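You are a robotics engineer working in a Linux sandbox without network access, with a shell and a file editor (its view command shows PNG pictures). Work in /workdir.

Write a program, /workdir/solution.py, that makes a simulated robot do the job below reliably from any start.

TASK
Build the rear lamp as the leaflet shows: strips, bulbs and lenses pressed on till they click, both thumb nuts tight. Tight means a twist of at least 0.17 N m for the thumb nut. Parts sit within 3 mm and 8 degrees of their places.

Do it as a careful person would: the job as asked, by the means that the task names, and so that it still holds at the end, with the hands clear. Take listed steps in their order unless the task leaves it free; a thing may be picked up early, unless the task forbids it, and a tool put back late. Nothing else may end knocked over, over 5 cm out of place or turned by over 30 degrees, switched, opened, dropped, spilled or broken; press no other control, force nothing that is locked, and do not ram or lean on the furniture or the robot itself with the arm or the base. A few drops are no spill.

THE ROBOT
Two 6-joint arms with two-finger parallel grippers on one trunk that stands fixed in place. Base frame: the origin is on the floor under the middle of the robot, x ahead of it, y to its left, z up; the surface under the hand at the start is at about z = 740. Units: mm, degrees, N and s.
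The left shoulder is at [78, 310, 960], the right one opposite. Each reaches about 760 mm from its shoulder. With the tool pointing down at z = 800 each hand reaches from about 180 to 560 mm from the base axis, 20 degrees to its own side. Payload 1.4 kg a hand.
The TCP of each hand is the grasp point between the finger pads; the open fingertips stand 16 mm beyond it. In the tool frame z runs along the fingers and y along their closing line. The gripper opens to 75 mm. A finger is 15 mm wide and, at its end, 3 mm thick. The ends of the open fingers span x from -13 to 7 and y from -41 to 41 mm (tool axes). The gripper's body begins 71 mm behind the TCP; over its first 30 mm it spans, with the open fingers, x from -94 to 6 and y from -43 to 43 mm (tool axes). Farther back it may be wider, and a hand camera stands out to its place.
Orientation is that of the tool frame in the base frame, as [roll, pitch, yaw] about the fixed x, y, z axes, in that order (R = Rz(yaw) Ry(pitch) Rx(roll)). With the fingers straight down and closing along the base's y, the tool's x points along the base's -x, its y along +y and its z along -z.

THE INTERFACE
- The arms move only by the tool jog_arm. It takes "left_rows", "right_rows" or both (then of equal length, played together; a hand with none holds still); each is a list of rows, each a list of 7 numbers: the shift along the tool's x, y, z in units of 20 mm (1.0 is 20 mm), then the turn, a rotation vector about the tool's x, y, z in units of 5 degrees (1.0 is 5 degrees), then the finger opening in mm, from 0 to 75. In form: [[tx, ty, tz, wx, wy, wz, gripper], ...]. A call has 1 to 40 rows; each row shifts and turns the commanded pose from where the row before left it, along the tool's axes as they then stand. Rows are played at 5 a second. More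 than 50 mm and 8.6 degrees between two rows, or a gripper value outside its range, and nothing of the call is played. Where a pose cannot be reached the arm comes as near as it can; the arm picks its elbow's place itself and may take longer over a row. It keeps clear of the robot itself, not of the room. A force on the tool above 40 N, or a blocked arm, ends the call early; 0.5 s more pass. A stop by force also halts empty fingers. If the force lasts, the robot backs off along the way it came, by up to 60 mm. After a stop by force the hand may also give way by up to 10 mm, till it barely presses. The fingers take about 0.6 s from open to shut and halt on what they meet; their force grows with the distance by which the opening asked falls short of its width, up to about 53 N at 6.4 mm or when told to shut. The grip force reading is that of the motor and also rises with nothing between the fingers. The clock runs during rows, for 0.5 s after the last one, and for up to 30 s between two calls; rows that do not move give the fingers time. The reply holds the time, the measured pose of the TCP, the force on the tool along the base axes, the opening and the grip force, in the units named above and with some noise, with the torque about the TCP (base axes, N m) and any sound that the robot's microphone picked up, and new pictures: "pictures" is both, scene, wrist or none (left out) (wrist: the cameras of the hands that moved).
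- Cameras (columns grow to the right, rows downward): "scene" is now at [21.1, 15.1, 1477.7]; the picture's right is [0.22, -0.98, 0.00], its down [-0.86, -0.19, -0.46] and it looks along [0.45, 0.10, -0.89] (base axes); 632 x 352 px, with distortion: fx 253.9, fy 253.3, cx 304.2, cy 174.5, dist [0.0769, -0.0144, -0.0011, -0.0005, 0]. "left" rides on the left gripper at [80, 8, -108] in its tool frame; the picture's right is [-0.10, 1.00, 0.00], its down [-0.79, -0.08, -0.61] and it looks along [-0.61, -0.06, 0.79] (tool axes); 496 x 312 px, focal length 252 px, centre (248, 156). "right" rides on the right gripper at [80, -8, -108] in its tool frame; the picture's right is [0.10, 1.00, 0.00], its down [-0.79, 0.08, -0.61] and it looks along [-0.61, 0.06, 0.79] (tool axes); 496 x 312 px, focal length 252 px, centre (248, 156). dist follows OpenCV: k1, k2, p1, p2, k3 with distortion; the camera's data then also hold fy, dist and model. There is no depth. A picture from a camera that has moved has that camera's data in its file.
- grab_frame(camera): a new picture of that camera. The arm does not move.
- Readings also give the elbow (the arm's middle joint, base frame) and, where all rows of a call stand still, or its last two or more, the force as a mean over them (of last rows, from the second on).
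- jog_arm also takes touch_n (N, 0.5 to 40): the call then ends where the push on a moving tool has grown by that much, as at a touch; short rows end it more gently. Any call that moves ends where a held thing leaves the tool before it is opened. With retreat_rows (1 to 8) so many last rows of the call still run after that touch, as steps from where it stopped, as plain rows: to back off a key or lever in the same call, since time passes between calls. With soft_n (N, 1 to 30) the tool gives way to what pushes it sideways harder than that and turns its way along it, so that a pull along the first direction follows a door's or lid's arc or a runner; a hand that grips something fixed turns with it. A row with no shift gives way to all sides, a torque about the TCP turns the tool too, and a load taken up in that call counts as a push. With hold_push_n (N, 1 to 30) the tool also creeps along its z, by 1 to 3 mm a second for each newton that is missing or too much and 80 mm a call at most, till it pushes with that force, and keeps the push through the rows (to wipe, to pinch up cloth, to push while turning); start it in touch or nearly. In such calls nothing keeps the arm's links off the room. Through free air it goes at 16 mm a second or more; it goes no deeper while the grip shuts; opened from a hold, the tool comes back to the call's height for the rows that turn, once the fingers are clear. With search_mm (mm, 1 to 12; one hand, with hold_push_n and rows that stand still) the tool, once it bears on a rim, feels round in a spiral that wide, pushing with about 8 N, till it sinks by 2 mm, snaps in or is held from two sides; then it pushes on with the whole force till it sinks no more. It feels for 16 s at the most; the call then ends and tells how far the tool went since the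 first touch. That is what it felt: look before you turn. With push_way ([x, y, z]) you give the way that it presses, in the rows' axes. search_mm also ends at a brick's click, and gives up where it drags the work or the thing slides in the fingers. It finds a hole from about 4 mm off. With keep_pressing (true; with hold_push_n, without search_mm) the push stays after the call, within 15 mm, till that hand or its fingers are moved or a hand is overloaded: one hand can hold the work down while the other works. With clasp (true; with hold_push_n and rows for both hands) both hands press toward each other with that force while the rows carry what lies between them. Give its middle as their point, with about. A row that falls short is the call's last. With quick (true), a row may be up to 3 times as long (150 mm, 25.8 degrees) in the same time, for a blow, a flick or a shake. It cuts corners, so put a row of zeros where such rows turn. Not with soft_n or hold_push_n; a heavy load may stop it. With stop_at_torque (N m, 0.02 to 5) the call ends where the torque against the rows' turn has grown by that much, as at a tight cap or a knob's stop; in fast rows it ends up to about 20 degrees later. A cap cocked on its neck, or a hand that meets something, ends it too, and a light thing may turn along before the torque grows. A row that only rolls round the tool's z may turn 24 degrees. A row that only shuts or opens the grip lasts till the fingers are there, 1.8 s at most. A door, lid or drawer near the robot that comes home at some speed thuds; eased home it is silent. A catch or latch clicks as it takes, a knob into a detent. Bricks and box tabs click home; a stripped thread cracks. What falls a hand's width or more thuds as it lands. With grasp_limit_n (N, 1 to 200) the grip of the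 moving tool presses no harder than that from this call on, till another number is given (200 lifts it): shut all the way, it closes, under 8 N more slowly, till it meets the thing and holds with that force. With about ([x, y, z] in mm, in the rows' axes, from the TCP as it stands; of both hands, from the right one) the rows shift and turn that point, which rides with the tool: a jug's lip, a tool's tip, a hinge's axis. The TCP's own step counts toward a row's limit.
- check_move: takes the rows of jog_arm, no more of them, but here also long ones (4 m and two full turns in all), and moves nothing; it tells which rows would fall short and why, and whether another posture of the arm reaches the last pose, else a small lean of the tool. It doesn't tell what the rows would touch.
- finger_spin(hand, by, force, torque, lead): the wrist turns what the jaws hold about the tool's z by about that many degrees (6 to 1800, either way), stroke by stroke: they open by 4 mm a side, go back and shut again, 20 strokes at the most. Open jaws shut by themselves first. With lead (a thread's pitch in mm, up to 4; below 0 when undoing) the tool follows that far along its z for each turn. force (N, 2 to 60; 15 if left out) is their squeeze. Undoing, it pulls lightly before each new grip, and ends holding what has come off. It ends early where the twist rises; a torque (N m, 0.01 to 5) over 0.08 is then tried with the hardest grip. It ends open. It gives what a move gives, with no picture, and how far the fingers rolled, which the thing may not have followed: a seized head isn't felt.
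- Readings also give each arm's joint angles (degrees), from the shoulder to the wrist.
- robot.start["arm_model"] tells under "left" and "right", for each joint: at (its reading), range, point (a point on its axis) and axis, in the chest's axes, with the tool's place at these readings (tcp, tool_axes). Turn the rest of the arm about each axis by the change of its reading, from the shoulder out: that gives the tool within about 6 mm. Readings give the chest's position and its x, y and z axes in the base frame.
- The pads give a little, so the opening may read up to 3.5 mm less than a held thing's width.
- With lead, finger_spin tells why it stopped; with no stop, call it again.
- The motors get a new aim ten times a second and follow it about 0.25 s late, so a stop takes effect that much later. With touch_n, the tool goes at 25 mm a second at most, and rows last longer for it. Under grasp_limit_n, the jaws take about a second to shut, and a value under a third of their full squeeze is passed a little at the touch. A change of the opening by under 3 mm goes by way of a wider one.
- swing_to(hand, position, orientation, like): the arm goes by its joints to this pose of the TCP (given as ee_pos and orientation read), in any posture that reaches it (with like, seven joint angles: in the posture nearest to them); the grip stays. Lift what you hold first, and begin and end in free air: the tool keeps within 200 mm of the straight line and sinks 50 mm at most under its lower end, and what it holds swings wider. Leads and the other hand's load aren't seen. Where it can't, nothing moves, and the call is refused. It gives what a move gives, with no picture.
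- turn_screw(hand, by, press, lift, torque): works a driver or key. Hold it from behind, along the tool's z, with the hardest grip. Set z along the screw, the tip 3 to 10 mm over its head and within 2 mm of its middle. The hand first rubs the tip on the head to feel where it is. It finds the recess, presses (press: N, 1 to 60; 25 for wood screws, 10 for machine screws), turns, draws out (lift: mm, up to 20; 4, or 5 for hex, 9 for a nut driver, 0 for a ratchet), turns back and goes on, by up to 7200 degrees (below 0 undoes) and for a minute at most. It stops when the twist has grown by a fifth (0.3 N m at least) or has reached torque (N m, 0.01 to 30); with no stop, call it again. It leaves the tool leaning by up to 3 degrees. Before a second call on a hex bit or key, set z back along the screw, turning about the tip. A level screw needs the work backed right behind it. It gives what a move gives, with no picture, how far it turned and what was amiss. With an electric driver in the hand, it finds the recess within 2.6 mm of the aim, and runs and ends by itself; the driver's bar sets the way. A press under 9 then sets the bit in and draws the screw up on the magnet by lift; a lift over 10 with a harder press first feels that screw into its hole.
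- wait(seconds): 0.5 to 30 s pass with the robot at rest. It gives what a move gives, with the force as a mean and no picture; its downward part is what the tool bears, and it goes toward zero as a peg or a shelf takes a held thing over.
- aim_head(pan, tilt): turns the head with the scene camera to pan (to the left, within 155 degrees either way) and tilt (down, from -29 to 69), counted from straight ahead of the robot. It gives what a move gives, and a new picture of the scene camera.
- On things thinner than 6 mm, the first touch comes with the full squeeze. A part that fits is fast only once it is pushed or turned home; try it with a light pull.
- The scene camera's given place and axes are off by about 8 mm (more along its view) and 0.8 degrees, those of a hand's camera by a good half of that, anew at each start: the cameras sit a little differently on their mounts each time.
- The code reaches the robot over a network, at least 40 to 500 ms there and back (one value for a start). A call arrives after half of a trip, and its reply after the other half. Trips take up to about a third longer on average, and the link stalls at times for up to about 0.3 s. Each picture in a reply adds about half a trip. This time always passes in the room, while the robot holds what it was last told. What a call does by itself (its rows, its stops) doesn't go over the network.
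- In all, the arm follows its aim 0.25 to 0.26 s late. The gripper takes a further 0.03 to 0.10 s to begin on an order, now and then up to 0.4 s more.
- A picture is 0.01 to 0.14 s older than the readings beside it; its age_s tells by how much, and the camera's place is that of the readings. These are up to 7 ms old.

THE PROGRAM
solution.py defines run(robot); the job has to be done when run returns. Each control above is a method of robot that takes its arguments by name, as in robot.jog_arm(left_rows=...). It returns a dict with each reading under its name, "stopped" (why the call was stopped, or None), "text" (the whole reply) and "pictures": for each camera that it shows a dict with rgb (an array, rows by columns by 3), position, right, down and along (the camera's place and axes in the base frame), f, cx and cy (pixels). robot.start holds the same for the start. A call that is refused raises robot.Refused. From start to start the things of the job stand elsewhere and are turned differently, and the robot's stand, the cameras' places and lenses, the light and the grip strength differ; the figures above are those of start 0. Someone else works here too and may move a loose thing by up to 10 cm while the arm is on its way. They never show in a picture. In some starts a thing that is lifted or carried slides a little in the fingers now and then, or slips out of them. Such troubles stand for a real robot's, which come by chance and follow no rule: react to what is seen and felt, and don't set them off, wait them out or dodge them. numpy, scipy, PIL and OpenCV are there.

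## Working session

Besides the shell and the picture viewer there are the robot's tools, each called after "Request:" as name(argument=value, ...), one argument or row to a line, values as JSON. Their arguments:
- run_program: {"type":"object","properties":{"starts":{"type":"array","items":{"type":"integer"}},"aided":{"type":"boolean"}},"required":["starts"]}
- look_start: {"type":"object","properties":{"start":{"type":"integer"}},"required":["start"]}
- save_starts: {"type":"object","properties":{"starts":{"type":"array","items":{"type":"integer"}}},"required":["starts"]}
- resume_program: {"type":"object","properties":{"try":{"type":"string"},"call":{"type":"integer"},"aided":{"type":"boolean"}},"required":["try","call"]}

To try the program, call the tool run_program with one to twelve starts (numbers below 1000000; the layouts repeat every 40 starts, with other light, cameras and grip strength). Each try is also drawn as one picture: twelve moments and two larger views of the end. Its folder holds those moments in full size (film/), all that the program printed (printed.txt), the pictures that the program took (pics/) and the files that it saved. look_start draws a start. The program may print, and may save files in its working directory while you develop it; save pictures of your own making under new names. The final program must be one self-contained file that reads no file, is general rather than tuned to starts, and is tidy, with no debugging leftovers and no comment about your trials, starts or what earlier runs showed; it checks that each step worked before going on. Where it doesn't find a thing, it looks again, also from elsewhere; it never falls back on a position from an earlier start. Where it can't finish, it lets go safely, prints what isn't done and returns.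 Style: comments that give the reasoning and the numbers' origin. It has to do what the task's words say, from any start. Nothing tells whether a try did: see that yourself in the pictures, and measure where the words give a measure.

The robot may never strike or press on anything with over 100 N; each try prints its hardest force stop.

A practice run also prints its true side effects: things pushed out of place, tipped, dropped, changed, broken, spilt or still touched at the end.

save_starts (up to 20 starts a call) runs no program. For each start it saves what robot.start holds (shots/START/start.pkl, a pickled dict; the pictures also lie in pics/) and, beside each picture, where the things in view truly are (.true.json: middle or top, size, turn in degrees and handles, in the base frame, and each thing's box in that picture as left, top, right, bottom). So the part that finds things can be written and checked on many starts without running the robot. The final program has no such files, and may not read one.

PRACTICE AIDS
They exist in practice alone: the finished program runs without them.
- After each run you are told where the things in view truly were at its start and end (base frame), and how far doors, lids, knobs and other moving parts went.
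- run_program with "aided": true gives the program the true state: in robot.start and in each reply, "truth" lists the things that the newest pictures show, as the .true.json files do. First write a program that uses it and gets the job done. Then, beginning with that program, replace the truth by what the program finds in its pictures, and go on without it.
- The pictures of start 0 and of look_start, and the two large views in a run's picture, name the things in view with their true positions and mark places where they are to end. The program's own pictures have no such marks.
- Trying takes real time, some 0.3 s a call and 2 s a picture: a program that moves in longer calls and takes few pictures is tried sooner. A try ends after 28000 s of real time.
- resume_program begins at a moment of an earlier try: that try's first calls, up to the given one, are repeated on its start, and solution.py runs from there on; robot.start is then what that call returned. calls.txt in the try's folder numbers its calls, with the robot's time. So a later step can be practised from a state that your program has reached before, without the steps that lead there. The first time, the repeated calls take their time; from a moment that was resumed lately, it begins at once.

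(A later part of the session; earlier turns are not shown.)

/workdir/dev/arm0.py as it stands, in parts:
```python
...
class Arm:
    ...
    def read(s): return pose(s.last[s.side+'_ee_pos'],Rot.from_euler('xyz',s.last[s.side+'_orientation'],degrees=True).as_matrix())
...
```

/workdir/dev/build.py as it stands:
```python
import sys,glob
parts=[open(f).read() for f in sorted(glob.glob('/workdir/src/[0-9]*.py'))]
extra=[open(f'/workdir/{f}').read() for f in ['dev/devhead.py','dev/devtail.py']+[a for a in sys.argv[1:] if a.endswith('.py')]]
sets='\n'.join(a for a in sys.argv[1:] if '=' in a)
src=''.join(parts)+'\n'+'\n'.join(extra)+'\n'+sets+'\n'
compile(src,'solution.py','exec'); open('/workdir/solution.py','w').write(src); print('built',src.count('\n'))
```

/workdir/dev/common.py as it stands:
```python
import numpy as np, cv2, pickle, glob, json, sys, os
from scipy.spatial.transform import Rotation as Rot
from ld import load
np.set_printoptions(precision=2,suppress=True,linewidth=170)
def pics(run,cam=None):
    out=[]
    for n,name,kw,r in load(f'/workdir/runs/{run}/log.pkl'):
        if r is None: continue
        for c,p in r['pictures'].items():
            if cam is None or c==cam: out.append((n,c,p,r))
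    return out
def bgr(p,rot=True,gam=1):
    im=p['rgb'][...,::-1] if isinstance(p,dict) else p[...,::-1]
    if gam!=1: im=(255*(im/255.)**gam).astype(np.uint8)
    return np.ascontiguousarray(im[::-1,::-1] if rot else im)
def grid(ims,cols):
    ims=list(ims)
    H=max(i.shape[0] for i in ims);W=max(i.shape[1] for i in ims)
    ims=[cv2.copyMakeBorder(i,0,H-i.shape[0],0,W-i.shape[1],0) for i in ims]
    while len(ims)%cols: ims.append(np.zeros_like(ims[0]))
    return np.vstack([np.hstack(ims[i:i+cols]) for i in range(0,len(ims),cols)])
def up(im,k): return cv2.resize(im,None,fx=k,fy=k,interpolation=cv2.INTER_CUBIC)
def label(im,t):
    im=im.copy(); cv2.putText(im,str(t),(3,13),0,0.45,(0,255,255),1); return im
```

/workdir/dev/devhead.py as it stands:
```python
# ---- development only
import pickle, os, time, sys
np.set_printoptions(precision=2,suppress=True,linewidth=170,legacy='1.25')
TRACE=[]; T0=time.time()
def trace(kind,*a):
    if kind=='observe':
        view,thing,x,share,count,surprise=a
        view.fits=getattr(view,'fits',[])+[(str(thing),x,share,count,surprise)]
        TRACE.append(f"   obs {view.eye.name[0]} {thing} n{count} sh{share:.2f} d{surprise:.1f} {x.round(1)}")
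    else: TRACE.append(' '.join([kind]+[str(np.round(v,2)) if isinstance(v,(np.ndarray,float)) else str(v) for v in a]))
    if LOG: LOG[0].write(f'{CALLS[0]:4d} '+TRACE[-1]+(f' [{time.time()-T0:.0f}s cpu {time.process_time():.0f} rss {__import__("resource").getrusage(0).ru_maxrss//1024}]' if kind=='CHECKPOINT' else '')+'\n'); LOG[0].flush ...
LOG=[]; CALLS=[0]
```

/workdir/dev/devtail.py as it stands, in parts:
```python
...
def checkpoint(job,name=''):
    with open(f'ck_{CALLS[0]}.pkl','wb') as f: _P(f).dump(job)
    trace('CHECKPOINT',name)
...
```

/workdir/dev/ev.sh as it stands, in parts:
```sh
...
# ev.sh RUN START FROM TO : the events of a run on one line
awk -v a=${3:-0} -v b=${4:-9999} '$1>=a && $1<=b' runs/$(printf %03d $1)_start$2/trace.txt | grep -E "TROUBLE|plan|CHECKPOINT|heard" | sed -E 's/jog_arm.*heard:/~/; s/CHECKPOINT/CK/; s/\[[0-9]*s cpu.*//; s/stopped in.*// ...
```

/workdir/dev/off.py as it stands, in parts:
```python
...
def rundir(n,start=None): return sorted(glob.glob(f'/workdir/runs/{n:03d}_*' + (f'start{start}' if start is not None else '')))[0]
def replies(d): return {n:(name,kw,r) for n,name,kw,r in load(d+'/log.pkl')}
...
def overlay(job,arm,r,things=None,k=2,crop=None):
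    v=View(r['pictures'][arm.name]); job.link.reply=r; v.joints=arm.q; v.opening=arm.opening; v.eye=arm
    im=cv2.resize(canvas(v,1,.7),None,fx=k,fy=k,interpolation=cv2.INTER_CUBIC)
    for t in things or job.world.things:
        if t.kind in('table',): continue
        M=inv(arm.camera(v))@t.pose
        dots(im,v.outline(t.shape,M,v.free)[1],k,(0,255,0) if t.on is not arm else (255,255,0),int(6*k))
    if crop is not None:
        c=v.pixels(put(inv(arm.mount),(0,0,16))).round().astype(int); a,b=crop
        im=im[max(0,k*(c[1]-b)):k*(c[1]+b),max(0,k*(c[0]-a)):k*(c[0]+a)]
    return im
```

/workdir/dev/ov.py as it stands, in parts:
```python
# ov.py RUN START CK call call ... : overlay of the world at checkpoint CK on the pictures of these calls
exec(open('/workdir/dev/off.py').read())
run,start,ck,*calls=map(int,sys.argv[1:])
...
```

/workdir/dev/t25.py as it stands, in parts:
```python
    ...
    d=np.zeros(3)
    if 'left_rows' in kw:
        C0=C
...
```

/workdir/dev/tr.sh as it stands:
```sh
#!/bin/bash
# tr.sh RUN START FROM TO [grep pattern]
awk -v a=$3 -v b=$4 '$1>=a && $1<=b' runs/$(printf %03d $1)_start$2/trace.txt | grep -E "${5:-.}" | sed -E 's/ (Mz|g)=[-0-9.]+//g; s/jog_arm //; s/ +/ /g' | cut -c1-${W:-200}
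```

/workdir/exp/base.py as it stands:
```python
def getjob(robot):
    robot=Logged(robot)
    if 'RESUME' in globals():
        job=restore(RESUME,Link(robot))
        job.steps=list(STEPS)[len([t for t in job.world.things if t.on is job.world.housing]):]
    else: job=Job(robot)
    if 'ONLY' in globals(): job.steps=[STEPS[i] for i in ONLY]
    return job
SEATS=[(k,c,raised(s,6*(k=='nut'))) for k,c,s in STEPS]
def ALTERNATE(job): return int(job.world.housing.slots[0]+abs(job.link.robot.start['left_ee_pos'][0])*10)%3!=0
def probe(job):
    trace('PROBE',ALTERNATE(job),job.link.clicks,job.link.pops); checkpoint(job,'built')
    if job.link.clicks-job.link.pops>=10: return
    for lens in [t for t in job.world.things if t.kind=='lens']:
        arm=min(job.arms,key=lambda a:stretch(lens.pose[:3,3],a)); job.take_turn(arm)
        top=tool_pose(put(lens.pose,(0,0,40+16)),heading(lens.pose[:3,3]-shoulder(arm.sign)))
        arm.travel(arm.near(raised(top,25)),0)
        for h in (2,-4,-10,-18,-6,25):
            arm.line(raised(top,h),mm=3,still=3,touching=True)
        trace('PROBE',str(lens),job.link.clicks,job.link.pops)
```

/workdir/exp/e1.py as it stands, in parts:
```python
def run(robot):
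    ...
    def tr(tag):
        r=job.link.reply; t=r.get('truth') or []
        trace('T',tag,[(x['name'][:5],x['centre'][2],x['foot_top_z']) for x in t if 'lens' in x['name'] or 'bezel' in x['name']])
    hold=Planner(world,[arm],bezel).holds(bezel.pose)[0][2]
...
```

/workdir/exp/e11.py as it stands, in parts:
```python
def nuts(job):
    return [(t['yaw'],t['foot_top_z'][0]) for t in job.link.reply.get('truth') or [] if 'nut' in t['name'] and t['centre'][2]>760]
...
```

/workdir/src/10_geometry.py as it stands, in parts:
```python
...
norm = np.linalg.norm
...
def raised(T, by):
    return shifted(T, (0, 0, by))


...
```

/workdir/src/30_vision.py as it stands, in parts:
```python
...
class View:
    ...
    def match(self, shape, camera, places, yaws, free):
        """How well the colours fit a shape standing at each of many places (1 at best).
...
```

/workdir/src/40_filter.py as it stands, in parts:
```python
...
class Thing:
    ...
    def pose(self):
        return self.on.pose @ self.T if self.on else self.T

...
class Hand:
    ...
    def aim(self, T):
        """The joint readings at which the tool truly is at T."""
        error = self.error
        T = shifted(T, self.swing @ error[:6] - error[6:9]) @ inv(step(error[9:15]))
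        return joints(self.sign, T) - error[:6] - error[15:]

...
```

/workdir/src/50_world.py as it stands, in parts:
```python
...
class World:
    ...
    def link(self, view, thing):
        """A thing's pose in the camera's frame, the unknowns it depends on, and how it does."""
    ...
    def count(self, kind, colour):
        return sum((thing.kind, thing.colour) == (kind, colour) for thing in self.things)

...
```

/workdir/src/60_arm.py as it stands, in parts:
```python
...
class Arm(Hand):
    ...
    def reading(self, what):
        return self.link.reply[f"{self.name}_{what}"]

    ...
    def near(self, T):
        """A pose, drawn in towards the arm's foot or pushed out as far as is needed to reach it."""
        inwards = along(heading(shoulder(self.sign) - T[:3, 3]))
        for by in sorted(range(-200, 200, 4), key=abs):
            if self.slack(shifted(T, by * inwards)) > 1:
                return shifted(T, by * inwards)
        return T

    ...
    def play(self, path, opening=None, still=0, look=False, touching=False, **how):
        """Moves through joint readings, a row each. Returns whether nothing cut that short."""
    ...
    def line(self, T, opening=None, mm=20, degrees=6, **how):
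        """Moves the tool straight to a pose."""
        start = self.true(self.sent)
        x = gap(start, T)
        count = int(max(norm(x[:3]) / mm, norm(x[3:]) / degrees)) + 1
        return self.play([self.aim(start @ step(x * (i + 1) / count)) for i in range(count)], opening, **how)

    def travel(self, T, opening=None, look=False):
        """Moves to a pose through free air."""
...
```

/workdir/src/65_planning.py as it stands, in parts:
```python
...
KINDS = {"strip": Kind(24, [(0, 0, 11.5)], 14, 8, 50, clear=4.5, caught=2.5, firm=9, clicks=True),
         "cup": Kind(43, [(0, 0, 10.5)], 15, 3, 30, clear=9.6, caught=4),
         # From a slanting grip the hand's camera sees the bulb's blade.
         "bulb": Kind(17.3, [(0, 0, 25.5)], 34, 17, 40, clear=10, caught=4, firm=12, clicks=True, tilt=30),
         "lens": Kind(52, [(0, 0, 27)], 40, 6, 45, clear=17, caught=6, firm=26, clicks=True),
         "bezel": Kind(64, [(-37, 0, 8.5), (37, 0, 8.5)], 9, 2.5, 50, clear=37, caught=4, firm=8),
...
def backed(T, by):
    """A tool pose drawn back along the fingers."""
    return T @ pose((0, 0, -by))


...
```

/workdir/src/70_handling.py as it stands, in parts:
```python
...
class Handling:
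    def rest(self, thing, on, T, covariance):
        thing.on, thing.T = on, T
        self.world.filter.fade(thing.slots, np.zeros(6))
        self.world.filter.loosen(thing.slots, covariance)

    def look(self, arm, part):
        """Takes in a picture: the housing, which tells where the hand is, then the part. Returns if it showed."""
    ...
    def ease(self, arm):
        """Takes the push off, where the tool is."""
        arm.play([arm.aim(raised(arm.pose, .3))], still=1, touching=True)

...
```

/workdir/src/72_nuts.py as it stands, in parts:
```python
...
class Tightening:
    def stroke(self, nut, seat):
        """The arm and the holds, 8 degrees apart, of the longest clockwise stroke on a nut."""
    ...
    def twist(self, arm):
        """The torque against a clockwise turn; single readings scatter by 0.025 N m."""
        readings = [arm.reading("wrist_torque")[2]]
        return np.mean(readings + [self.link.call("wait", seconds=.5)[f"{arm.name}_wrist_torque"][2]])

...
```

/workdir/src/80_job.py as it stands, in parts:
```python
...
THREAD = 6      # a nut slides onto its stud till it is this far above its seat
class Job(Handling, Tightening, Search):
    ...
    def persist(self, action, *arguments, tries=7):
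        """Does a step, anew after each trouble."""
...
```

Request:
resume_program(
  try="033_start130",
  call=296,
  aided=true,
)

```text
start 130: the program ran to its end; ended at 1436 s after 298 calls; force stops 0; side effects: none; picture: runs/034_start130/film.png
truly, at the start (base frame, mm): lamp housing middle [433.0, 223.0, 764.0], turned -90.0 degrees; reflector cup middle [579.0, 344.0, 747.0], turned -169.0 degrees; reflector cup middle [525.0, 542.0, 747.0], turned -134.0 degrees; reflector cup middle [247.0, -32.0, 747.0], turned -84.0 degrees; reflector cup middle [387.0, -309.0, 747.0], turned 110.0 degrees; bezel middle [274.0, 206.0, 744.0], turned -94.0 degrees; orange bulb middle [545.0, -109.0, 757.0], turned -119.0 degrees; orange lens middle [429.0, 484.0, 760.0], turned -87.0 degrees; red bulb middle [292.0, 254.0, 757.0], turned -83.0 degrees; white bulb middle [344.0, 203.0, 757.0], turned -77.0 degrees; clear lens middle [305.0, 521.0, 760.0], turned 125.0 degrees; red bulb middle [321.0, 120.0, 757.0], turned -168.0 degrees; red lens middle [391.0, 675.0, 760.0], turned 84.0 degrees; thumb nut middle [539.0, 183.0, 747.0], turned 109.0 degrees; reflex strip middle [501.0, 653.0, 747.0], turned 72.0 degrees; thumb nut middle [486.0, -19.0, 747.0], turned 161.0 degrees
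truly, at the end (base frame, mm): lamp housing middle [436.0, 224.0, 764.0], turned -90.0 degrees; reflector cup middle [453.0, 187.0, 771.0], turned -40.0 degrees; bezel middle [454.0, 224.0, 771.0], turned -90.0 degrees; orange lens middle [454.0, 335.0, 784.0], turned -118.0 degrees; red lens middle [454.0, 261.0, 784.0], turned -84.0 degrees; clear lens middle [453.0, 187.0, 784.0], turned 65.0 degrees; red lens middle [453.0, 113.0, 784.0], turned 12.0 degrees; thumb nut middle [454.0, 399.0, 783.0], turned 166.0 degrees; reflex strip middle [395.0, 324.0, 771.0], turned 90.0 degrees; thumb nut middle [453.0, 49.0, 783.0], turned 145.0 degrees; reflex strip middle [394.0, 124.0, 771.0], turned 90.0 degrees; leaflet middle [731.0, 208.0, 873.0], turned -89.0 degrees
-0.4/0 -1.4/7 -2.3/12 -3.1/19 -4.3/25 
-0.9/2 -1.7/7 -2.5/12 -3.2/17 -3.7/22 -5.5/26 
-0.4/1 -1.5/7 -2.5/12 -3.3/19 -4.7/24 
-0.9/5 -1.8/10 -2.7/12 -3.2/18 -4.1/22 -5.2/25 
13 17
```

```bash
cd /workdir; ls runs | tail -3; cat runs/034_start130/printed.txt; W=170 dev/tr.sh 34 130 296 700 "pop|snap|twist|stopped|CHECK" | sed -E 's/ p=\[[^]]*\]//; s/stopped in row.*/STOP/' | tr '\n' ';' | cut -c1-3500
```

```text
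033_start156
033_start46
034_start130
-0.4/0 -1.4/7 -2.3/12 -3.1/19 -4.3/25 
-0.9/2 -1.7/7 -2.5/12 -3.2/17 -3.7/22 -5.5/26 
-0.4/1 -1.5/7 -2.5/12 -3.3/19 -4.7/24 
-0.9/5 -1.8/10 -2.7/12 -3.2/18 -4.1/22 -5.2/25 
13 17
 330 CHECKPOINT poked [796s cpu 1 rss 58]; 338 CHECKPOINT bezel over [823s cpu 4 rss 86]; 355 CHECKPOINT bezel on [879s cpu 4 rss 86]; 363 CHECKPOINT nut over [908s cpu 6 rss 86]; 370 CHECKPOINT nut over [1002s cpu 6 rss 86]; 377 CHECKPOINT nut over [1093s cpu 7 rss 86]; 384 CHECKPOINT nut over [1170s cpu 7 rss 86]; 388 l 3 {'hold_push_n': 5, 'search_mm': 4, 'push_way': [0.1111449646191963, 0.011665735344134787, 0.9937357332101318]} t=881.9 F=[-0.52, -0.45, 6; 433 l 29 {'stop_at_torque': 0.08} t=1066.8 F=[1.8, 1.6, 0.8] o=22.8 STOP; 437 CHECKPOINT nut on [1669s cpu 8 rss 86]; 445 CHECKPOINT nut over [1694s cpu 11 rss 86]; 490 l 28 {'stop_at_torque': 0.08} t=1269.4 F=[-0.6, 0.4, 0.6] o=22.6 heard: pop; 494 l 28 {'stop_at_torque': 0.08} t=1288.2 F=[-3.4, 2.8, 0.9] o=22.6 heard: pop, pop, pop STOP; 499 twist 0.04; 501 twist 0.04; 503 twist 0.05; 505 twist 0.04; 507 twist 0.06; 509 twist 0.04; 511 wait l 0 {'seconds': 0.5} t=1315.4 F=[-1.12, 0.17, -0.01] o=22.8 heard: snap, snap, snap, snap; 511 twist 0.1; 512 l 3 t=1316.8 F=[-5.92, 2.2, 0.2] o=22.8 heard: pop, pop, pop, pop; 513 twist 0.06; 515 twist 0.1; 517 twist 0.12; 519 twist 0.17; 521 twist 0.16; 523 twist 0.22; 525 twist 0.2; 527 wait l 0 {'seconds': 0.5} t=1337.3 F=[3.97, -2.22, 0.97] o=22.8 heard: snap; 527 twist 0.23; 528 l 3 t=1338.7 F=[-4.36, 2.17, -0.03] o=22.6 heard: pop; 529 twist 0.2; 531 twist 0.15; 532 l 3 t=1344.1 F=[-2.75, 0.97, 0.06] o=22.4 heard: snap; 533 wait l 0 {'seconds': 0.5} t=1345.4 F=[-2.1, 0.64, 0.03] o=22.4 heard: pop; 533 twist 0.12; 535 twist 0.1; 537 twist 0.19; 539 twist 0.25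; 541 wait l 0 {'seconds': 0.5} t=1356.6 F=[-1.98, 1.28, 0.24] o=22.4 heard: snap, snap, snap; 541 twist 0.31; 542 l 2 t=1357.8 F=[-3.0, 1.6, -0.8] o=22.4 heard: pop, pop, pop; 550 twist 0.03; 552 twist 0.06; 554 twist 0.06; 556 twist 0.1; 558 twist 0.06; 560 twist 0.12; 561 l 3 t=1389.5 F=[1.59, 0.68, 1.43] o=22.8 heard: snap, snap, snap, snap; 562 wait l 0 {'seconds': 0.5} t=1390.8 F=[1.36, 0.58, 2.22] o=22.8 heard: pop, pop, pop, pop; 562 twist 0.13; 564 twist 0.11; 566 twist 0.13; 568 twist 0.16; 570 twist 0.18; 572 twist 0.21; 574 twist 0.2; 576 twist 0.2; 578 twist 0.18; 580 twist 0.12; 582 twist 0.12; 584 twist 0.14; 586 twist 0.16; 588 twist 0.31; 590 twist 0.3; 594 CHECKPOINT nut on [2482s cpu 14 rss 86];
```

```bash
cd /workdir && cat > dev/tmp.py <<'E'
exec(open('/workdir/dev/off.py').read())
for d in (rundir(33,130),rundir(34,130),rundir(27,0)):
  R=replies(d); last={}; print(d)
  for n in sorted(R):
    if n<296 or not R[n][2]['pictures']: continue
    s=[]
    for t in R[n][2].get('truth') or []:
        if any(k in t['name'] for k in('bezel','nut','lens')):
            key=t['name']+str(round(t['centre'][1]/70))
            v=(t['centre'][2],tuple(t['foot_top_z']),t['tilt'])
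            if last.get(key)!=v and 760<t['centre'][2]<800: s.append(f"{t['name'][:8]} {t['centre'][1]:.0f} {v}"); last[key]=v
    if s: print(n,'; '.join(s))
print(R[463][2]['text'][-400:])
E
OMP_NUM_THREADS=1 python dev/tmp.py | cut -c1-330; W=150 dev/tr.sh 34 130 360 392 "lower|felt|COMPARE|search|obs l nut"
```

```text
/workdir/runs/033_start130
296 orange l 334 (784.0, (764.0, 804.0), 0); red lens 260 (784.0, (764.0, 804.0), 0); clear le 186 (784.0, (764.0, 804.0), 0); red lens 112 (784.0, (764.0, 804.0), 0)
320 bezel 224 (772.0, (767.0, 776.0), 0)
337 thumb nu 398 (789.0, (782.0, 797.0), 0)
381 bezel 224 (772.0, (767.0, 777.0), 0); thumb nu 398 (783.0, (776.0, 791.0), 0)
477 bezel 224 (771.0, (767.0, 776.0), 0); red lens 260 (784.0, (764.0, 803.0), 0); red lens 112 (784.0, (764.0, 803.0), 0)
/workdir/runs/034_start130
331 orange l 334 (784.0, (764.0, 804.0), 0); red lens 260 (784.0, (764.0, 804.0), 0); clear le 186 (784.0, (764.0, 804.0), 0); red lens 112 (784.0, (764.0, 804.0), 0)
355 bezel 224 (772.0, (767.0, 776.0), 0)
393 thumb nu 398 (789.0, (782.0, 797.0), 0)
437 bezel 225 (772.0, (767.0, 777.0), 0); thumb nu 399 (783.0, (776.0, 791.0), 0)
454 thumb nu 49 (789.0, (782.0, 797.0), 0)
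545 bezel 225 (771.0, (767.0, 776.0), 0); orange l 335 (784.0, (764.0, 803.0), 0); red lens 113 (784.0, (764.0, 803.0), 0)
546 thumb nu 49 (783.0, (776.0, 791.0), 0)
594 orange l 335 (784.0, (764.0, 804.0), 0)
/workdir/runs/027_start0
312 bezel 152 (772.0, (767.0, 776.0), 0); orange l 262 (784.0, (764.0, 804.0), 0); red lens 188 (784.0, (764.0, 804.0), 0); clear le 114 (784.0, (764.0, 804.0), 0); red lens 40 (784.0, (764.0, 804.0), 0)
327 thumb nu 326 (789.0, (782.0, 797.0), 0)
404 orange l 262 (784.0, (764.0, 803.0), 0); thumb nu 326 (783.0, (776.0, 791.0), 0)
422 thumb nu -24 (789.0, (782.0, 797.0), 0)
496 bezel 152 (771.0, (767.0, 776.0), 0); orange l 262 (784.0, (764.0, 804.0), 0); thumb nu -24 (783.0, (776.0, 791.0), 0)
 [0.4, -8.0, 0.0, 106.9, 71.7, 88.9, 0.9]
right_elbow: [43.0, -299.9, 1221.1]
left joints allow a turn about the tool's z of: [70.0, -160.0]
chest position: [-0.2, 0.0, 960.0]
chest axes: [[1.0, 0.0, 0.0], [0.0, 1.0, 0.0], [0.0, 0.0, 1.0]]
head pan, tilt: [16.9, 62.1]
heard: pop, pop, pop
stopped in row 21 (left hand): the torque grew by the amount asked; the commanded pose is now the measured one
 362 obs l nut n42 sh0.79 d1.0 [ 0.2 -0.9 0.3 0.8 0.2 0. ]
 362 obs l nut n42 sh0.74 d0.6 [ 0.2 -0.6 0.2 2.7 0.3 0.1]
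 363 obs l nut n42 sh0.69 d1.0 [-0. 0.3 0.1 1.1 0.2 0. ]
 363 obs l nut n42 sh0.81 d0.9 [-0.2 1.9 1.5 4.8 0.9 0.3]
 363 COMPARE nut [-0.77 -1.57 -0.33] 0.0
 365 lower 6 [ 0.21 -1.46 7.69 -0.13 0.15 0.06] 0.51
 366 lower 2 [ 0.12 -1.51 6.2 -0.32 0.1 0.06] 8.76
 367 l 3 {'hold_push_n': 5, 'search_mm': 4, 'push_way': [0.03788604683164717, 0.002603534484851108, 0.9992786743765005]} t=810.1 p=[451.6, 396.7, 807.
 367 felt [-1.17 -1.69 5.91 0.43 -0.73 -0.31] 6.77 False
 370 obs l nut n42 sh0.83 d1.1 [-0.1 0.5 -0.1 3.4 0.9 0.1]
 370 obs l nut n42 sh0.83 d0.5 [-0.2 1. 0.4 4.3 1.1 0.3]
 370 COMPARE nut [-0.24 -2.15 0.46] 0.0
 372 lower 6 [-1.9 -0.51 6.89 -0.52 0.3 0.03] 1.42
 373 lower 2 [-0.41 0.21 5.96 -0.51 0.62 0.2 ] 6.3
 374 l 3 {'hold_push_n': 5, 'search_mm': 4, 'push_way': [0.09885923860628704, 0.012625760254825636, 0.9950213269675042]} t=836.4 p=[450.3, 396.0, 808.
 374 felt [-2.29 -0.88 6.23 -0.96 -0.64 -0.9 ] 6.85 False
 377 obs l nut n42 sh0.86 d0.5 [-0. 0.2 -0. 1.3 0.2 -0.1]
 377 COMPARE nut [-0.46 -1.42 -0.03] 0.0
 379 lower 6 [-0.59 0.06 7.1 0.18 0.2 0.21] 1.1
 380 lower 2 [-0.07 0.54 6.21 0.08 0.17 0.31] 8.34
 381 l 3 {'hold_push_n': 5, 'search_mm': 4, 'push_way': [0.11342807957107695, 0.004695256122682482, 0.9935351153002895]} t=862.5 p=[448.9, 396.5, 807.
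 381 felt [-1.5 0.23 5.82 -0.51 -0.62 -0.42] 6.84 False
 384 obs l nut n42 sh0.81 d0.2 [ 0. 0.1 0.1 0.2 -0. -0. ]
 384 obs l nut n42 sh0.81 d0.3 [ 0.1 0.1 0.1 0.3 -0.3 -0.5]
 384 COMPARE nut [-0.66 -1.97 -0.97] 0.0
 386 lower 6 [-1.38 0.5 6.88 0.24 0.43 0.28] 3.21
 387 lower 2 [-0.52 0.83 6.07 0.31 0.56 0.37] 6.94
 388 l 3 {'hold_push_n': 5, 'search_mm': 4, 'push_way': [0.1111449646191963, 0.011665735344134787, 0.9937357332101318]} t=881.9 p=[446.1, 399.9, 801.5
 389 felt [ 1.25 3.11 -0.57 0.03 1.2 0.39] 1.33 True
```

```bash
cd /workdir && cat > exp/e14.py <<'E'
def nutyaw(job,nut):
    tr=job.link.reply.get('truth') or []
    H=[t['yaw'] for t in tr if t['name']=='lamp housing']
    N=[t['yaw'] for t in tr if 'nut' in t['name'] and norm(np.array(t['centre'][:2])-nut.pose[:2,3])<15]
    return f"{N[0]-H[0]:.0f}" if N and H else '?'
def go(job,nut,seat):
    kind,housing=KINDS['nut'],job.world.housing
    arm,holds=job.stroke(nut,seat)
    arm.travel(arm.near(backed(housing.T@seat@holds[0],40)),kind.width+8,look=True); job.look(arm,nut)
    arm.line(housing.T@seat@holds[0],mm=8,still=2)
    return arm,[arm.aim(housing.T@seat@h) for h in holds]
def away(job,arm,nut):
    arm.play([],30.5,still=2,touching=True); arm.line(arm.near(backed(arm.pose,45)),mm=10,look=True); job.look(arm,nut)
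def coarse(job,nut,seat,total):
    arm,path=go(job,nut,seat)
    while total>0:
        n=min(len(path)-1,total//8); total-=8*n
        arm.play([],0,still=2,grasp_limit_n=15); ok=arm.play(path[1:n+1],touching=True,stop_at_torque=.08)
        arm.play([],30.5,still=2,touching=True)
        if total>0 and ok: arm.play(path[n::-1])
        if not ok: print('early stop',total); break
    away(job,arm,nut)
def creep(job,nut,seat,until,sub):
    arm,path=go(job,nut,seat); out=[]
    for _ in range(3):
        arm.play([],0,still=2,grasp_limit_n=45); tw=[0]
        for q in (q for a,b in zip(path,path[1:]) for q in np.linspace(a,b,sub+1)[1:]):
            c,p=job.link.clicks,job.link.pops
            arm.play([q],still=2,touching=True,look=sub>1)
            y=nutyaw(job,nut) if sub>1 else ''
            tw.append(job.twist(arm) if sub>1 else arm.reading('wrist_torque')[2])
            out.append(f"{tw[-1]*100:.0f}"+(f"@{y}" if y else '')+'S'*(job.link.clicks-c)+'P'*(job.link.pops-p))
            if sum(tw[-2:])>2*until: break
        else:
            arm.play([],30.5,still=2,touching=True); arm.play(path[::-1]); continue
        break
    job.ease(arm); away(job,arm,nut)
    print('nut',seat[0,3],until,' '.join(out[-14:]),'=>',nutyaw(job,nut),job.link.clicks,job.link.pops)
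def run(robot):
    job=getjob(robot); nuts=[]
    for kind,colour,seat in list(job.steps):
        part=job.persist(job.fit,kind,colour,raised(seat,THREAD*(kind=='nut')))
        if kind=='nut':
            coarse(job,part,seat,1896); job.rest(part,job.world.housing,seat,np.diag(np.square([.5,.5,1,.3,.3,1]))); nuts.append((part,seat))
    checkpoint(job,'loose')
    for until,sub in ((.085,1),(.15,2),(.21,2),(.27,2)):
        for nut,seat in nuts: creep(job,nut,seat,until,sub)
        checkpoint(job,f'{until}')
E
python dev/build.py exp/base.py exp/e14.py "RESUME='/workdir/runs/033_start130/ck_296.pkl'"; W=120 dev/tr.sh 33 130 337 381 "stop_at" | sed -E 's/p=.*o=/o=/' | tail -3
```

```text
built 2266
 369 l 29 {'stop_at_torque': 0.08} t=868.6 o=23.2
 373 l 29 {'stop_at_torque': 0.08} t=888.9 o=22.8
 377 l 29 {'stop_at_torque': 0.08} t=903.7 o=23.0 stopped in row 11 (left hand
```

Request:
resume_program(
  try="033_start130",
  call=296,
  aided=true,
)

```text
start 130: the program ran to its end; ended at 1397 s after 319 calls; force stops 0; side effects: none; picture: runs/035_start130/film.png
truly, at the start (base frame, mm): lamp housing middle [433.0, 223.0, 764.0], turned -90.0 degrees; reflector cup middle [579.0, 344.0, 747.0], turned -169.0 degrees; reflector cup middle [525.0, 542.0, 747.0], turned -134.0 degrees; reflector cup middle [247.0, -32.0, 747.0], turned -84.0 degrees; reflector cup middle [387.0, -309.0, 747.0], turned 110.0 degrees; bezel middle [274.0, 206.0, 744.0], turned -94.0 degrees; orange bulb middle [545.0, -109.0, 757.0], turned -119.0 degrees; orange lens middle [429.0, 484.0, 760.0], turned -87.0 degrees; red bulb middle [292.0, 254.0, 757.0], turned -83.0 degrees; white bulb middle [344.0, 203.0, 757.0], turned -77.0 degrees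; clear lens middle [305.0, 521.0, 760.0], turned 125.0 degrees; red bulb middle [321.0, 120.0, 757.0], turned -168.0 degrees; red lens middle [391.0, 675.0, 760.0], turned 84.0 degrees; thumb nut middle [539.0, 183.0, 747.0], turned 109.0 degrees; reflex strip middle [501.0, 653.0, 747.0], turned 72.0 degrees; thumb nut middle [486.0, -19.0, 747.0], turned 161.0 degrees
truly, at the end (base frame, mm): lamp housing middle [434.0, 223.0, 764.0], turned -90.0 degrees; reflector cup middle [452.0, 186.0, 771.0], turned -39.0 degrees; bezel middle [451.0, 223.0, 771.0], turned -90.0 degrees; red lens middle [452.0, 260.0, 784.0], turned -81.0 degrees; clear lens middle [452.0, 186.0, 784.0], turned 66.0 degrees; red lens middle [452.0, 112.0, 784.0], turned 13.0 degrees; reflex strip middle [393.0, 323.0, 771.0], turned 91.0 degrees; thumb nut middle [453.0, 48.0, 783.0], turned 144.0 degrees; reflex strip middle [393.0, 123.0, 771.0], turned 90.0 degrees; leaflet middle [731.0, 208.0, 873.0], turned -89.0 degrees
nut -175.0 0.085 -1 4 -2 0 -2 2 -1 3 2 2 6 3 9 15 => -76 0 0
nut 175.0 0.085 4 -3P 4 3 1P 3 2 4 6 3 8 4 13 5 => 259 0 4
nut -175.0 0.15 12@-79 11@-83 11@-86 16@-90 20@266 => 266 0 4
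nut 175.0 0.15 6@256 15@253 21@249 => 249 0 4
nut -175.0 0.21 20@265 14@265 16@265 25@264 24@261 => 261 0 4
nut 175.0 0.21 13@248 12@247 12@247 18@245 24@242 25@239 => 239 0 4
nut -175.0 0.27 22@260 22@260 20@259 16@259 18@259 26@258 37@255SSSSPPPP => 255 4 8
nut 175.0 0.27 28@238SSSS 30@235PPPP => 234 8 12
```

```bash
cd /workdir; W=190 dev/tr.sh 35 130 296 700 "pop|snap|CHECK" | sed -E 's/ p=\[[^]]*\]//; s/stopped in row.*/STOP/' | tr '\n' ';' | cut -c1-1500; cat > dev/tmp.py <<'E'
exec(open('/workdir/dev/off.py').read())
d=rundir(35,130); R=replies(d); out=[]
for n in sorted(R):
    name,kw,r=R[n]
    if n>440 and n<535 and name=='jog_arm':
        rows=kw['left_rows']; out.append(f"{n}:{sum(x[5] for x in rows)*5:.0f}/{r['left_wrist_torque'][2]*100:.0f}/{r['left_opening']:.0f}"+'P'*r['text'].count('pop'))
print(' '.join(out))
E
OMP_NUM_THREADS=1 python dev/tmp.py
```

```text
 304 CHECKPOINT bezel over [20s cpu 3 rss 85]; 328 CHECKPOINT nut over [77s cpu 6 rss 85]; 385 CHECKPOINT nut over [420s cpu 10 rss 85]; 433 CHECKPOINT loose [930s cpu 12 rss 85]; 484 l 3 t=1174.1 F=[-4.81, 2.16, 0.79] o=22.8 heard: pop; 501 l 3 t=1198.5 F=[4.53, -3.56, 3.35] o=22.8 heard: pop; 505 l 3 t=1204.2 F=[3.7, -3.23, 3.11] o=22.8 heard: pop; 508 l 3 t=1208.5 F=[0.07, -0.48, 3.35] o=22.8 heard: pop; 523 CHECKPOINT 0.085 [1474s cpu 15 rss 85]; 551 CHECKPOINT 0.15 [1611s cpu 18 rss 85]; 585 CHECKPOINT 0.21 [1788s cpu 21 rss 85]; 601 l 3 t=1371.4 F=[-2.89, -1.74, 1.9] o=22.4 heard: snap, snap, snap, snap; 602 wait l 0 {'seconds': 0.5} t=1372.8 F=[-1.74, -1.23, 1.22] o=22.4 heard: pop, pop, pop, pop; 610 wait l 0 {'seconds': 0.5} t=1389.3 F=[-2.52, 0.96, 1.45] o=22.8 heard: snap, snap, snap, snap; 611 l 3 t=1390.8 F=[-0.52, -0.57, 2.19] o=22.8 heard: pop, pop, pop, pop; 615 CHECKPOINT 0.27 [1933s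 cpu 24 rss 85];
441:8/1/23 442:8/1/23 443:8/2/23 444:8/1/23 445:8/-3/23 446:8/0/23 447:8/4/23 448:8/2/23 449:8/3/22 450:8/0/22 451:8/1/22 452:8/3/22 453:8/2/22 454:8/-1/22 455:8/2/22 456:8/3/22 457:8/0/22 458:8/6/22 459:8/-1/22 460:8/4/22 461:8/-2/22 462:8/0/22 463:8/-2/22 464:8/2/22 465:8/-1/22 466:0/0/30 467:-232/-3/30 468:0/-4/22 469:8/3/22 470:8/2/22 471:8/2/22 472:8/6/22 473:8/3/22 474:8/9/22 475:8/15/22 476:-1/2/22 477:0/1/30 478:-0/2/30 479:-7/2/30 480:-0/-3/30 481:0/-1/23 482:8/7/23 483:8/4/23 484:8/4/23P 485:8/1/23 486:8/3/23 487:8/-1/23 488:8/0/23 489:8/4/23 490:8/4/23 491:8/5/23 492:8/6/23 493:8/4/23 494:8/0/23 495:8/-1/23 496:8/2/23 497:8/5/23 498:8/4/23 499:8/4/23 500:8/3/23 501:8/3/23P 502:8/2/23 503:8/0/23 504:8/4/23 505:8/-3/23P 506:8/4/23 507:8/3/23 508:8/1/23P 509:8/3/23 510:0/4/31 511:-224/-7/31 512:0/2/22 513:8/2/22 514:8/4/22 515:8/6/22 516:8/3/22 517:8/8/22 518:8/4/22 519:8/13/22 520:8/5/22 521:-1/0/22 522:0/0/30 523:-0/-2/30 524:-111/-2/30 525:0/-1/30 526:0/4/23 527:4/15/23 529:4/12/23 531:4/14/23 533:4/18/23
```

```bash
cd /workdir && python dev/build.py exp/base.py && grep -h -E "^ *[0-9]+ blade" runs/033_start{147,127,46}/trace.txt | sed -E 's/0\.([0-9]+)/.\1/g; s/ +/ /g' | cut -c1-170; cat > dev/tmp.py <<'E'
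exec(open('/workdir/dev/off.py').read())
import re
ims=[]
for s in (147,127,46,124,156):
    d=rundir(33,s); R=replies(d)
    for line in open(d+'/trace.txt'):
        m=re.match(r' *(\d+) blade',line)
        if m:
            n=int(m.group(1)); r=R[n][2]; name=[k for k in r['pictures']][0]
            rgb=r['pictures'][name]['rgb']; c=(248-(0),0)
            x0=248-70+(12 if name=='right' else -12)*0; im=bgr(rgb[120:230,178:318],False,.7)
            im=cv2.resize(im,None,fx=2,fy=2,interpolation=cv2.INTER_CUBIC); cv2.putText(im,f'{s}:{n}',(2,14),0,.5,(0,255,255),1); ims.append(im)
while len(ims)%5: ims.append(0*ims[0])
cv2.imwrite('v/a.png',np.vstack([np.hstack(ims[i:i+5]) for i in range(0,len(ims),5)]))
E
OMP_NUM_THREADS=1 python dev/tmp.py
```

```text
built 2217
 199 blade 20 [.32 .31 .32 .29 .29 .27 .27 .25 .27 .27 .25 .25 .26 .25 .26 .3 .31 .31] [ .13 -.46 .57 -.02 -.13 .04]
 256 blade 10 [.61 .73 .63 .65 .54 .56 .49 .45 .44 .49 .47 .42 .43 .44 .43 .48 .54 .57] [ .13 -1.28 -.1 -1.64 .08 3.28]
 274 blade 100 [.32 .35 .36 .34 .36 .31 .34 .39 .36 .62 .63 .61 .44 .39 .38 .41 .31 .32] [ .4 -.2 .31 -.72 -.67 1.38]
 293 blade 150 [.53 .53 .51 .5 .49 .49 .5 .49 .48 .46 .51 .51 .53 .6 .73 .74 .71 .54] [ .02 -.2 .71 -.3 .07 -1.46]
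 317 blade 40 [.4 .4 .47 .51 .51 .48 .38 .36 .34 .31 .29 .3 .34 .34 .35 .31 .31 .4 ] [ .12 .31 .14 .3 -.15 -1.47]
 204 blade 0 [.67 .65 .34 .38 .35 .33 .35 .34 .34 .35 .35 .31 .3 .37 .36 .36 .44 .67] [ 1.52 -.5 -.22 -.22 -.66 -1.14]
 222 blade 60 [.31 .3 .3 .36 .45 .47 .51 .43 .5 .47 .42 .43 .36 .3 .29 .3 .31 .27] [ .08 -.33 1. -.63 -.18 -.41]
 250 blade 80 [.41 .37 .38 .38 .36 .44 .41 .55 .56 .54 .56 .54 .51 .49 .5 .47 .49 .4 ] [-.01 -.57 .1 -1.01 .07 3.17]
 269 blade 30 [.21 .24 .3 .33 .25 .25 .26 .23 .21 .21 .18 .24 .21 .2 .22 .21 .21 .2 ] [ .07 -.1 -.8 .09 .09 -.84]
 323 blade 30 [.55 .63 .69 .72 .65 .45 .41 .41 .41 .41 .41 .46 .44 .44 .44 .46 .49 .53] [-.3 -.33 .53 -1.15 .59 -4.78]
 157 blade 110 [.48 .46 .44 .49 .58 .53 .54 .51 .48 .54 .56 .63 .63 .57 .51 .49 .49 .47] [-.47 -.33 .39 -1.01 .7 6.13]
 174 blade 110 [.45 .45 .42 .47 .49 .51 .5 .47 .46 .46 .55 .57 .55 .5 .48 .47 .46 .43] [-.38 -.28 .31 -.61 .61 1.81]
 207 blade 100 [.5 .5 .45 .49 .47 .45 .5 .51 .49 .5 .58 .57 .56 .46 .43 .49 .47 .53] [-.19 .31 .64 .22 .66 6.42]
 225 blade 150 [.15 .09 .14 .13 .13 .14 .15 .12 .11 .15 .13 .15 .15 .17 .17 .19 .14 .18] [ .11 .22 .73 .39 -.34 -.41]
```

View /workdir/v/a.png

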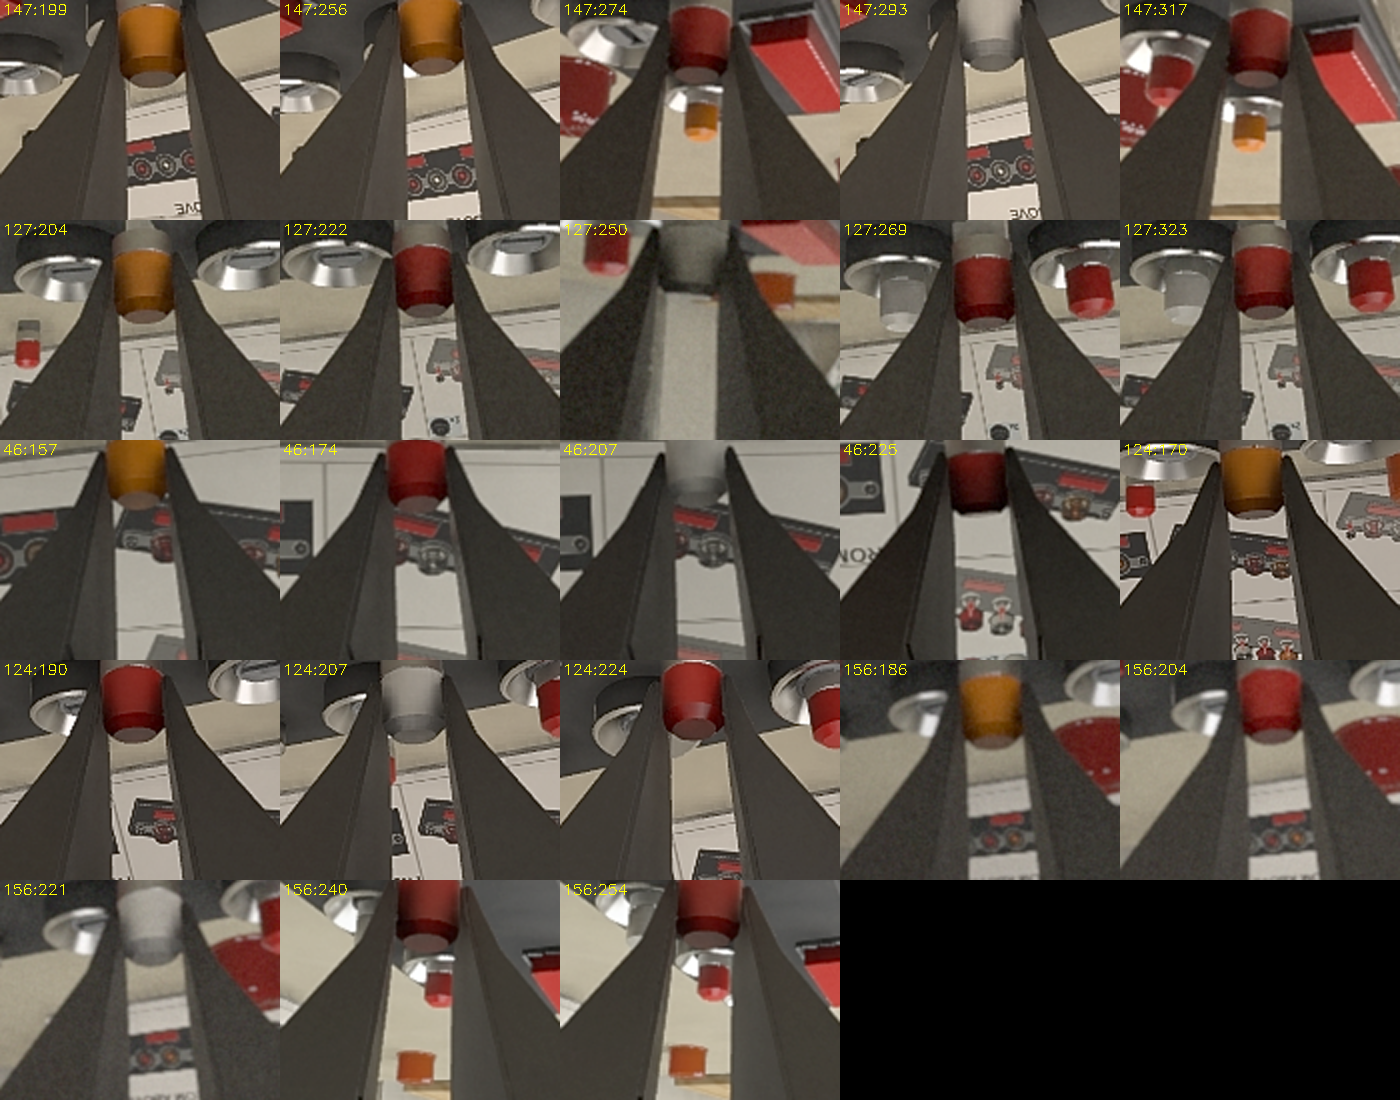

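```bash
cd /workdir && cat > dev/tmp.py <<'E'
exec(open('/workdir/dev/off.py').read())
import re
ims=[]
for s in (147,127,46,124,156):
    d=rundir(33,s); R=replies(d)
    for line in open(d+'/trace.txt'):
        m=re.match(r' *(\d+) blade',line)
        if m:
            n=int(m.group(1)); r=R[n][2]; name=[k for k in r['pictures']][0]
            rgb=r['pictures'][name]['rgb']
            im=bgr(rgb[88:144,216:286],False,.5)
            im=cv2.resize(im,None,fx=3,fy=3,interpolation=cv2.INTER_CUBIC); cv2.putText(im,f'{s}:{n}',(2,14),0,.5,(0,255,255),1); ims.append(im)
while len(ims)%6: ims.append(0*ims[0])
cv2.imwrite('v/a.png',np.vstack([np.hstack(ims[i:i+6]) for i in range(0,len(ims),6)]))
E
OMP_NUM_THREADS=1 python dev/tmp.py
```

```text
(no output)
```

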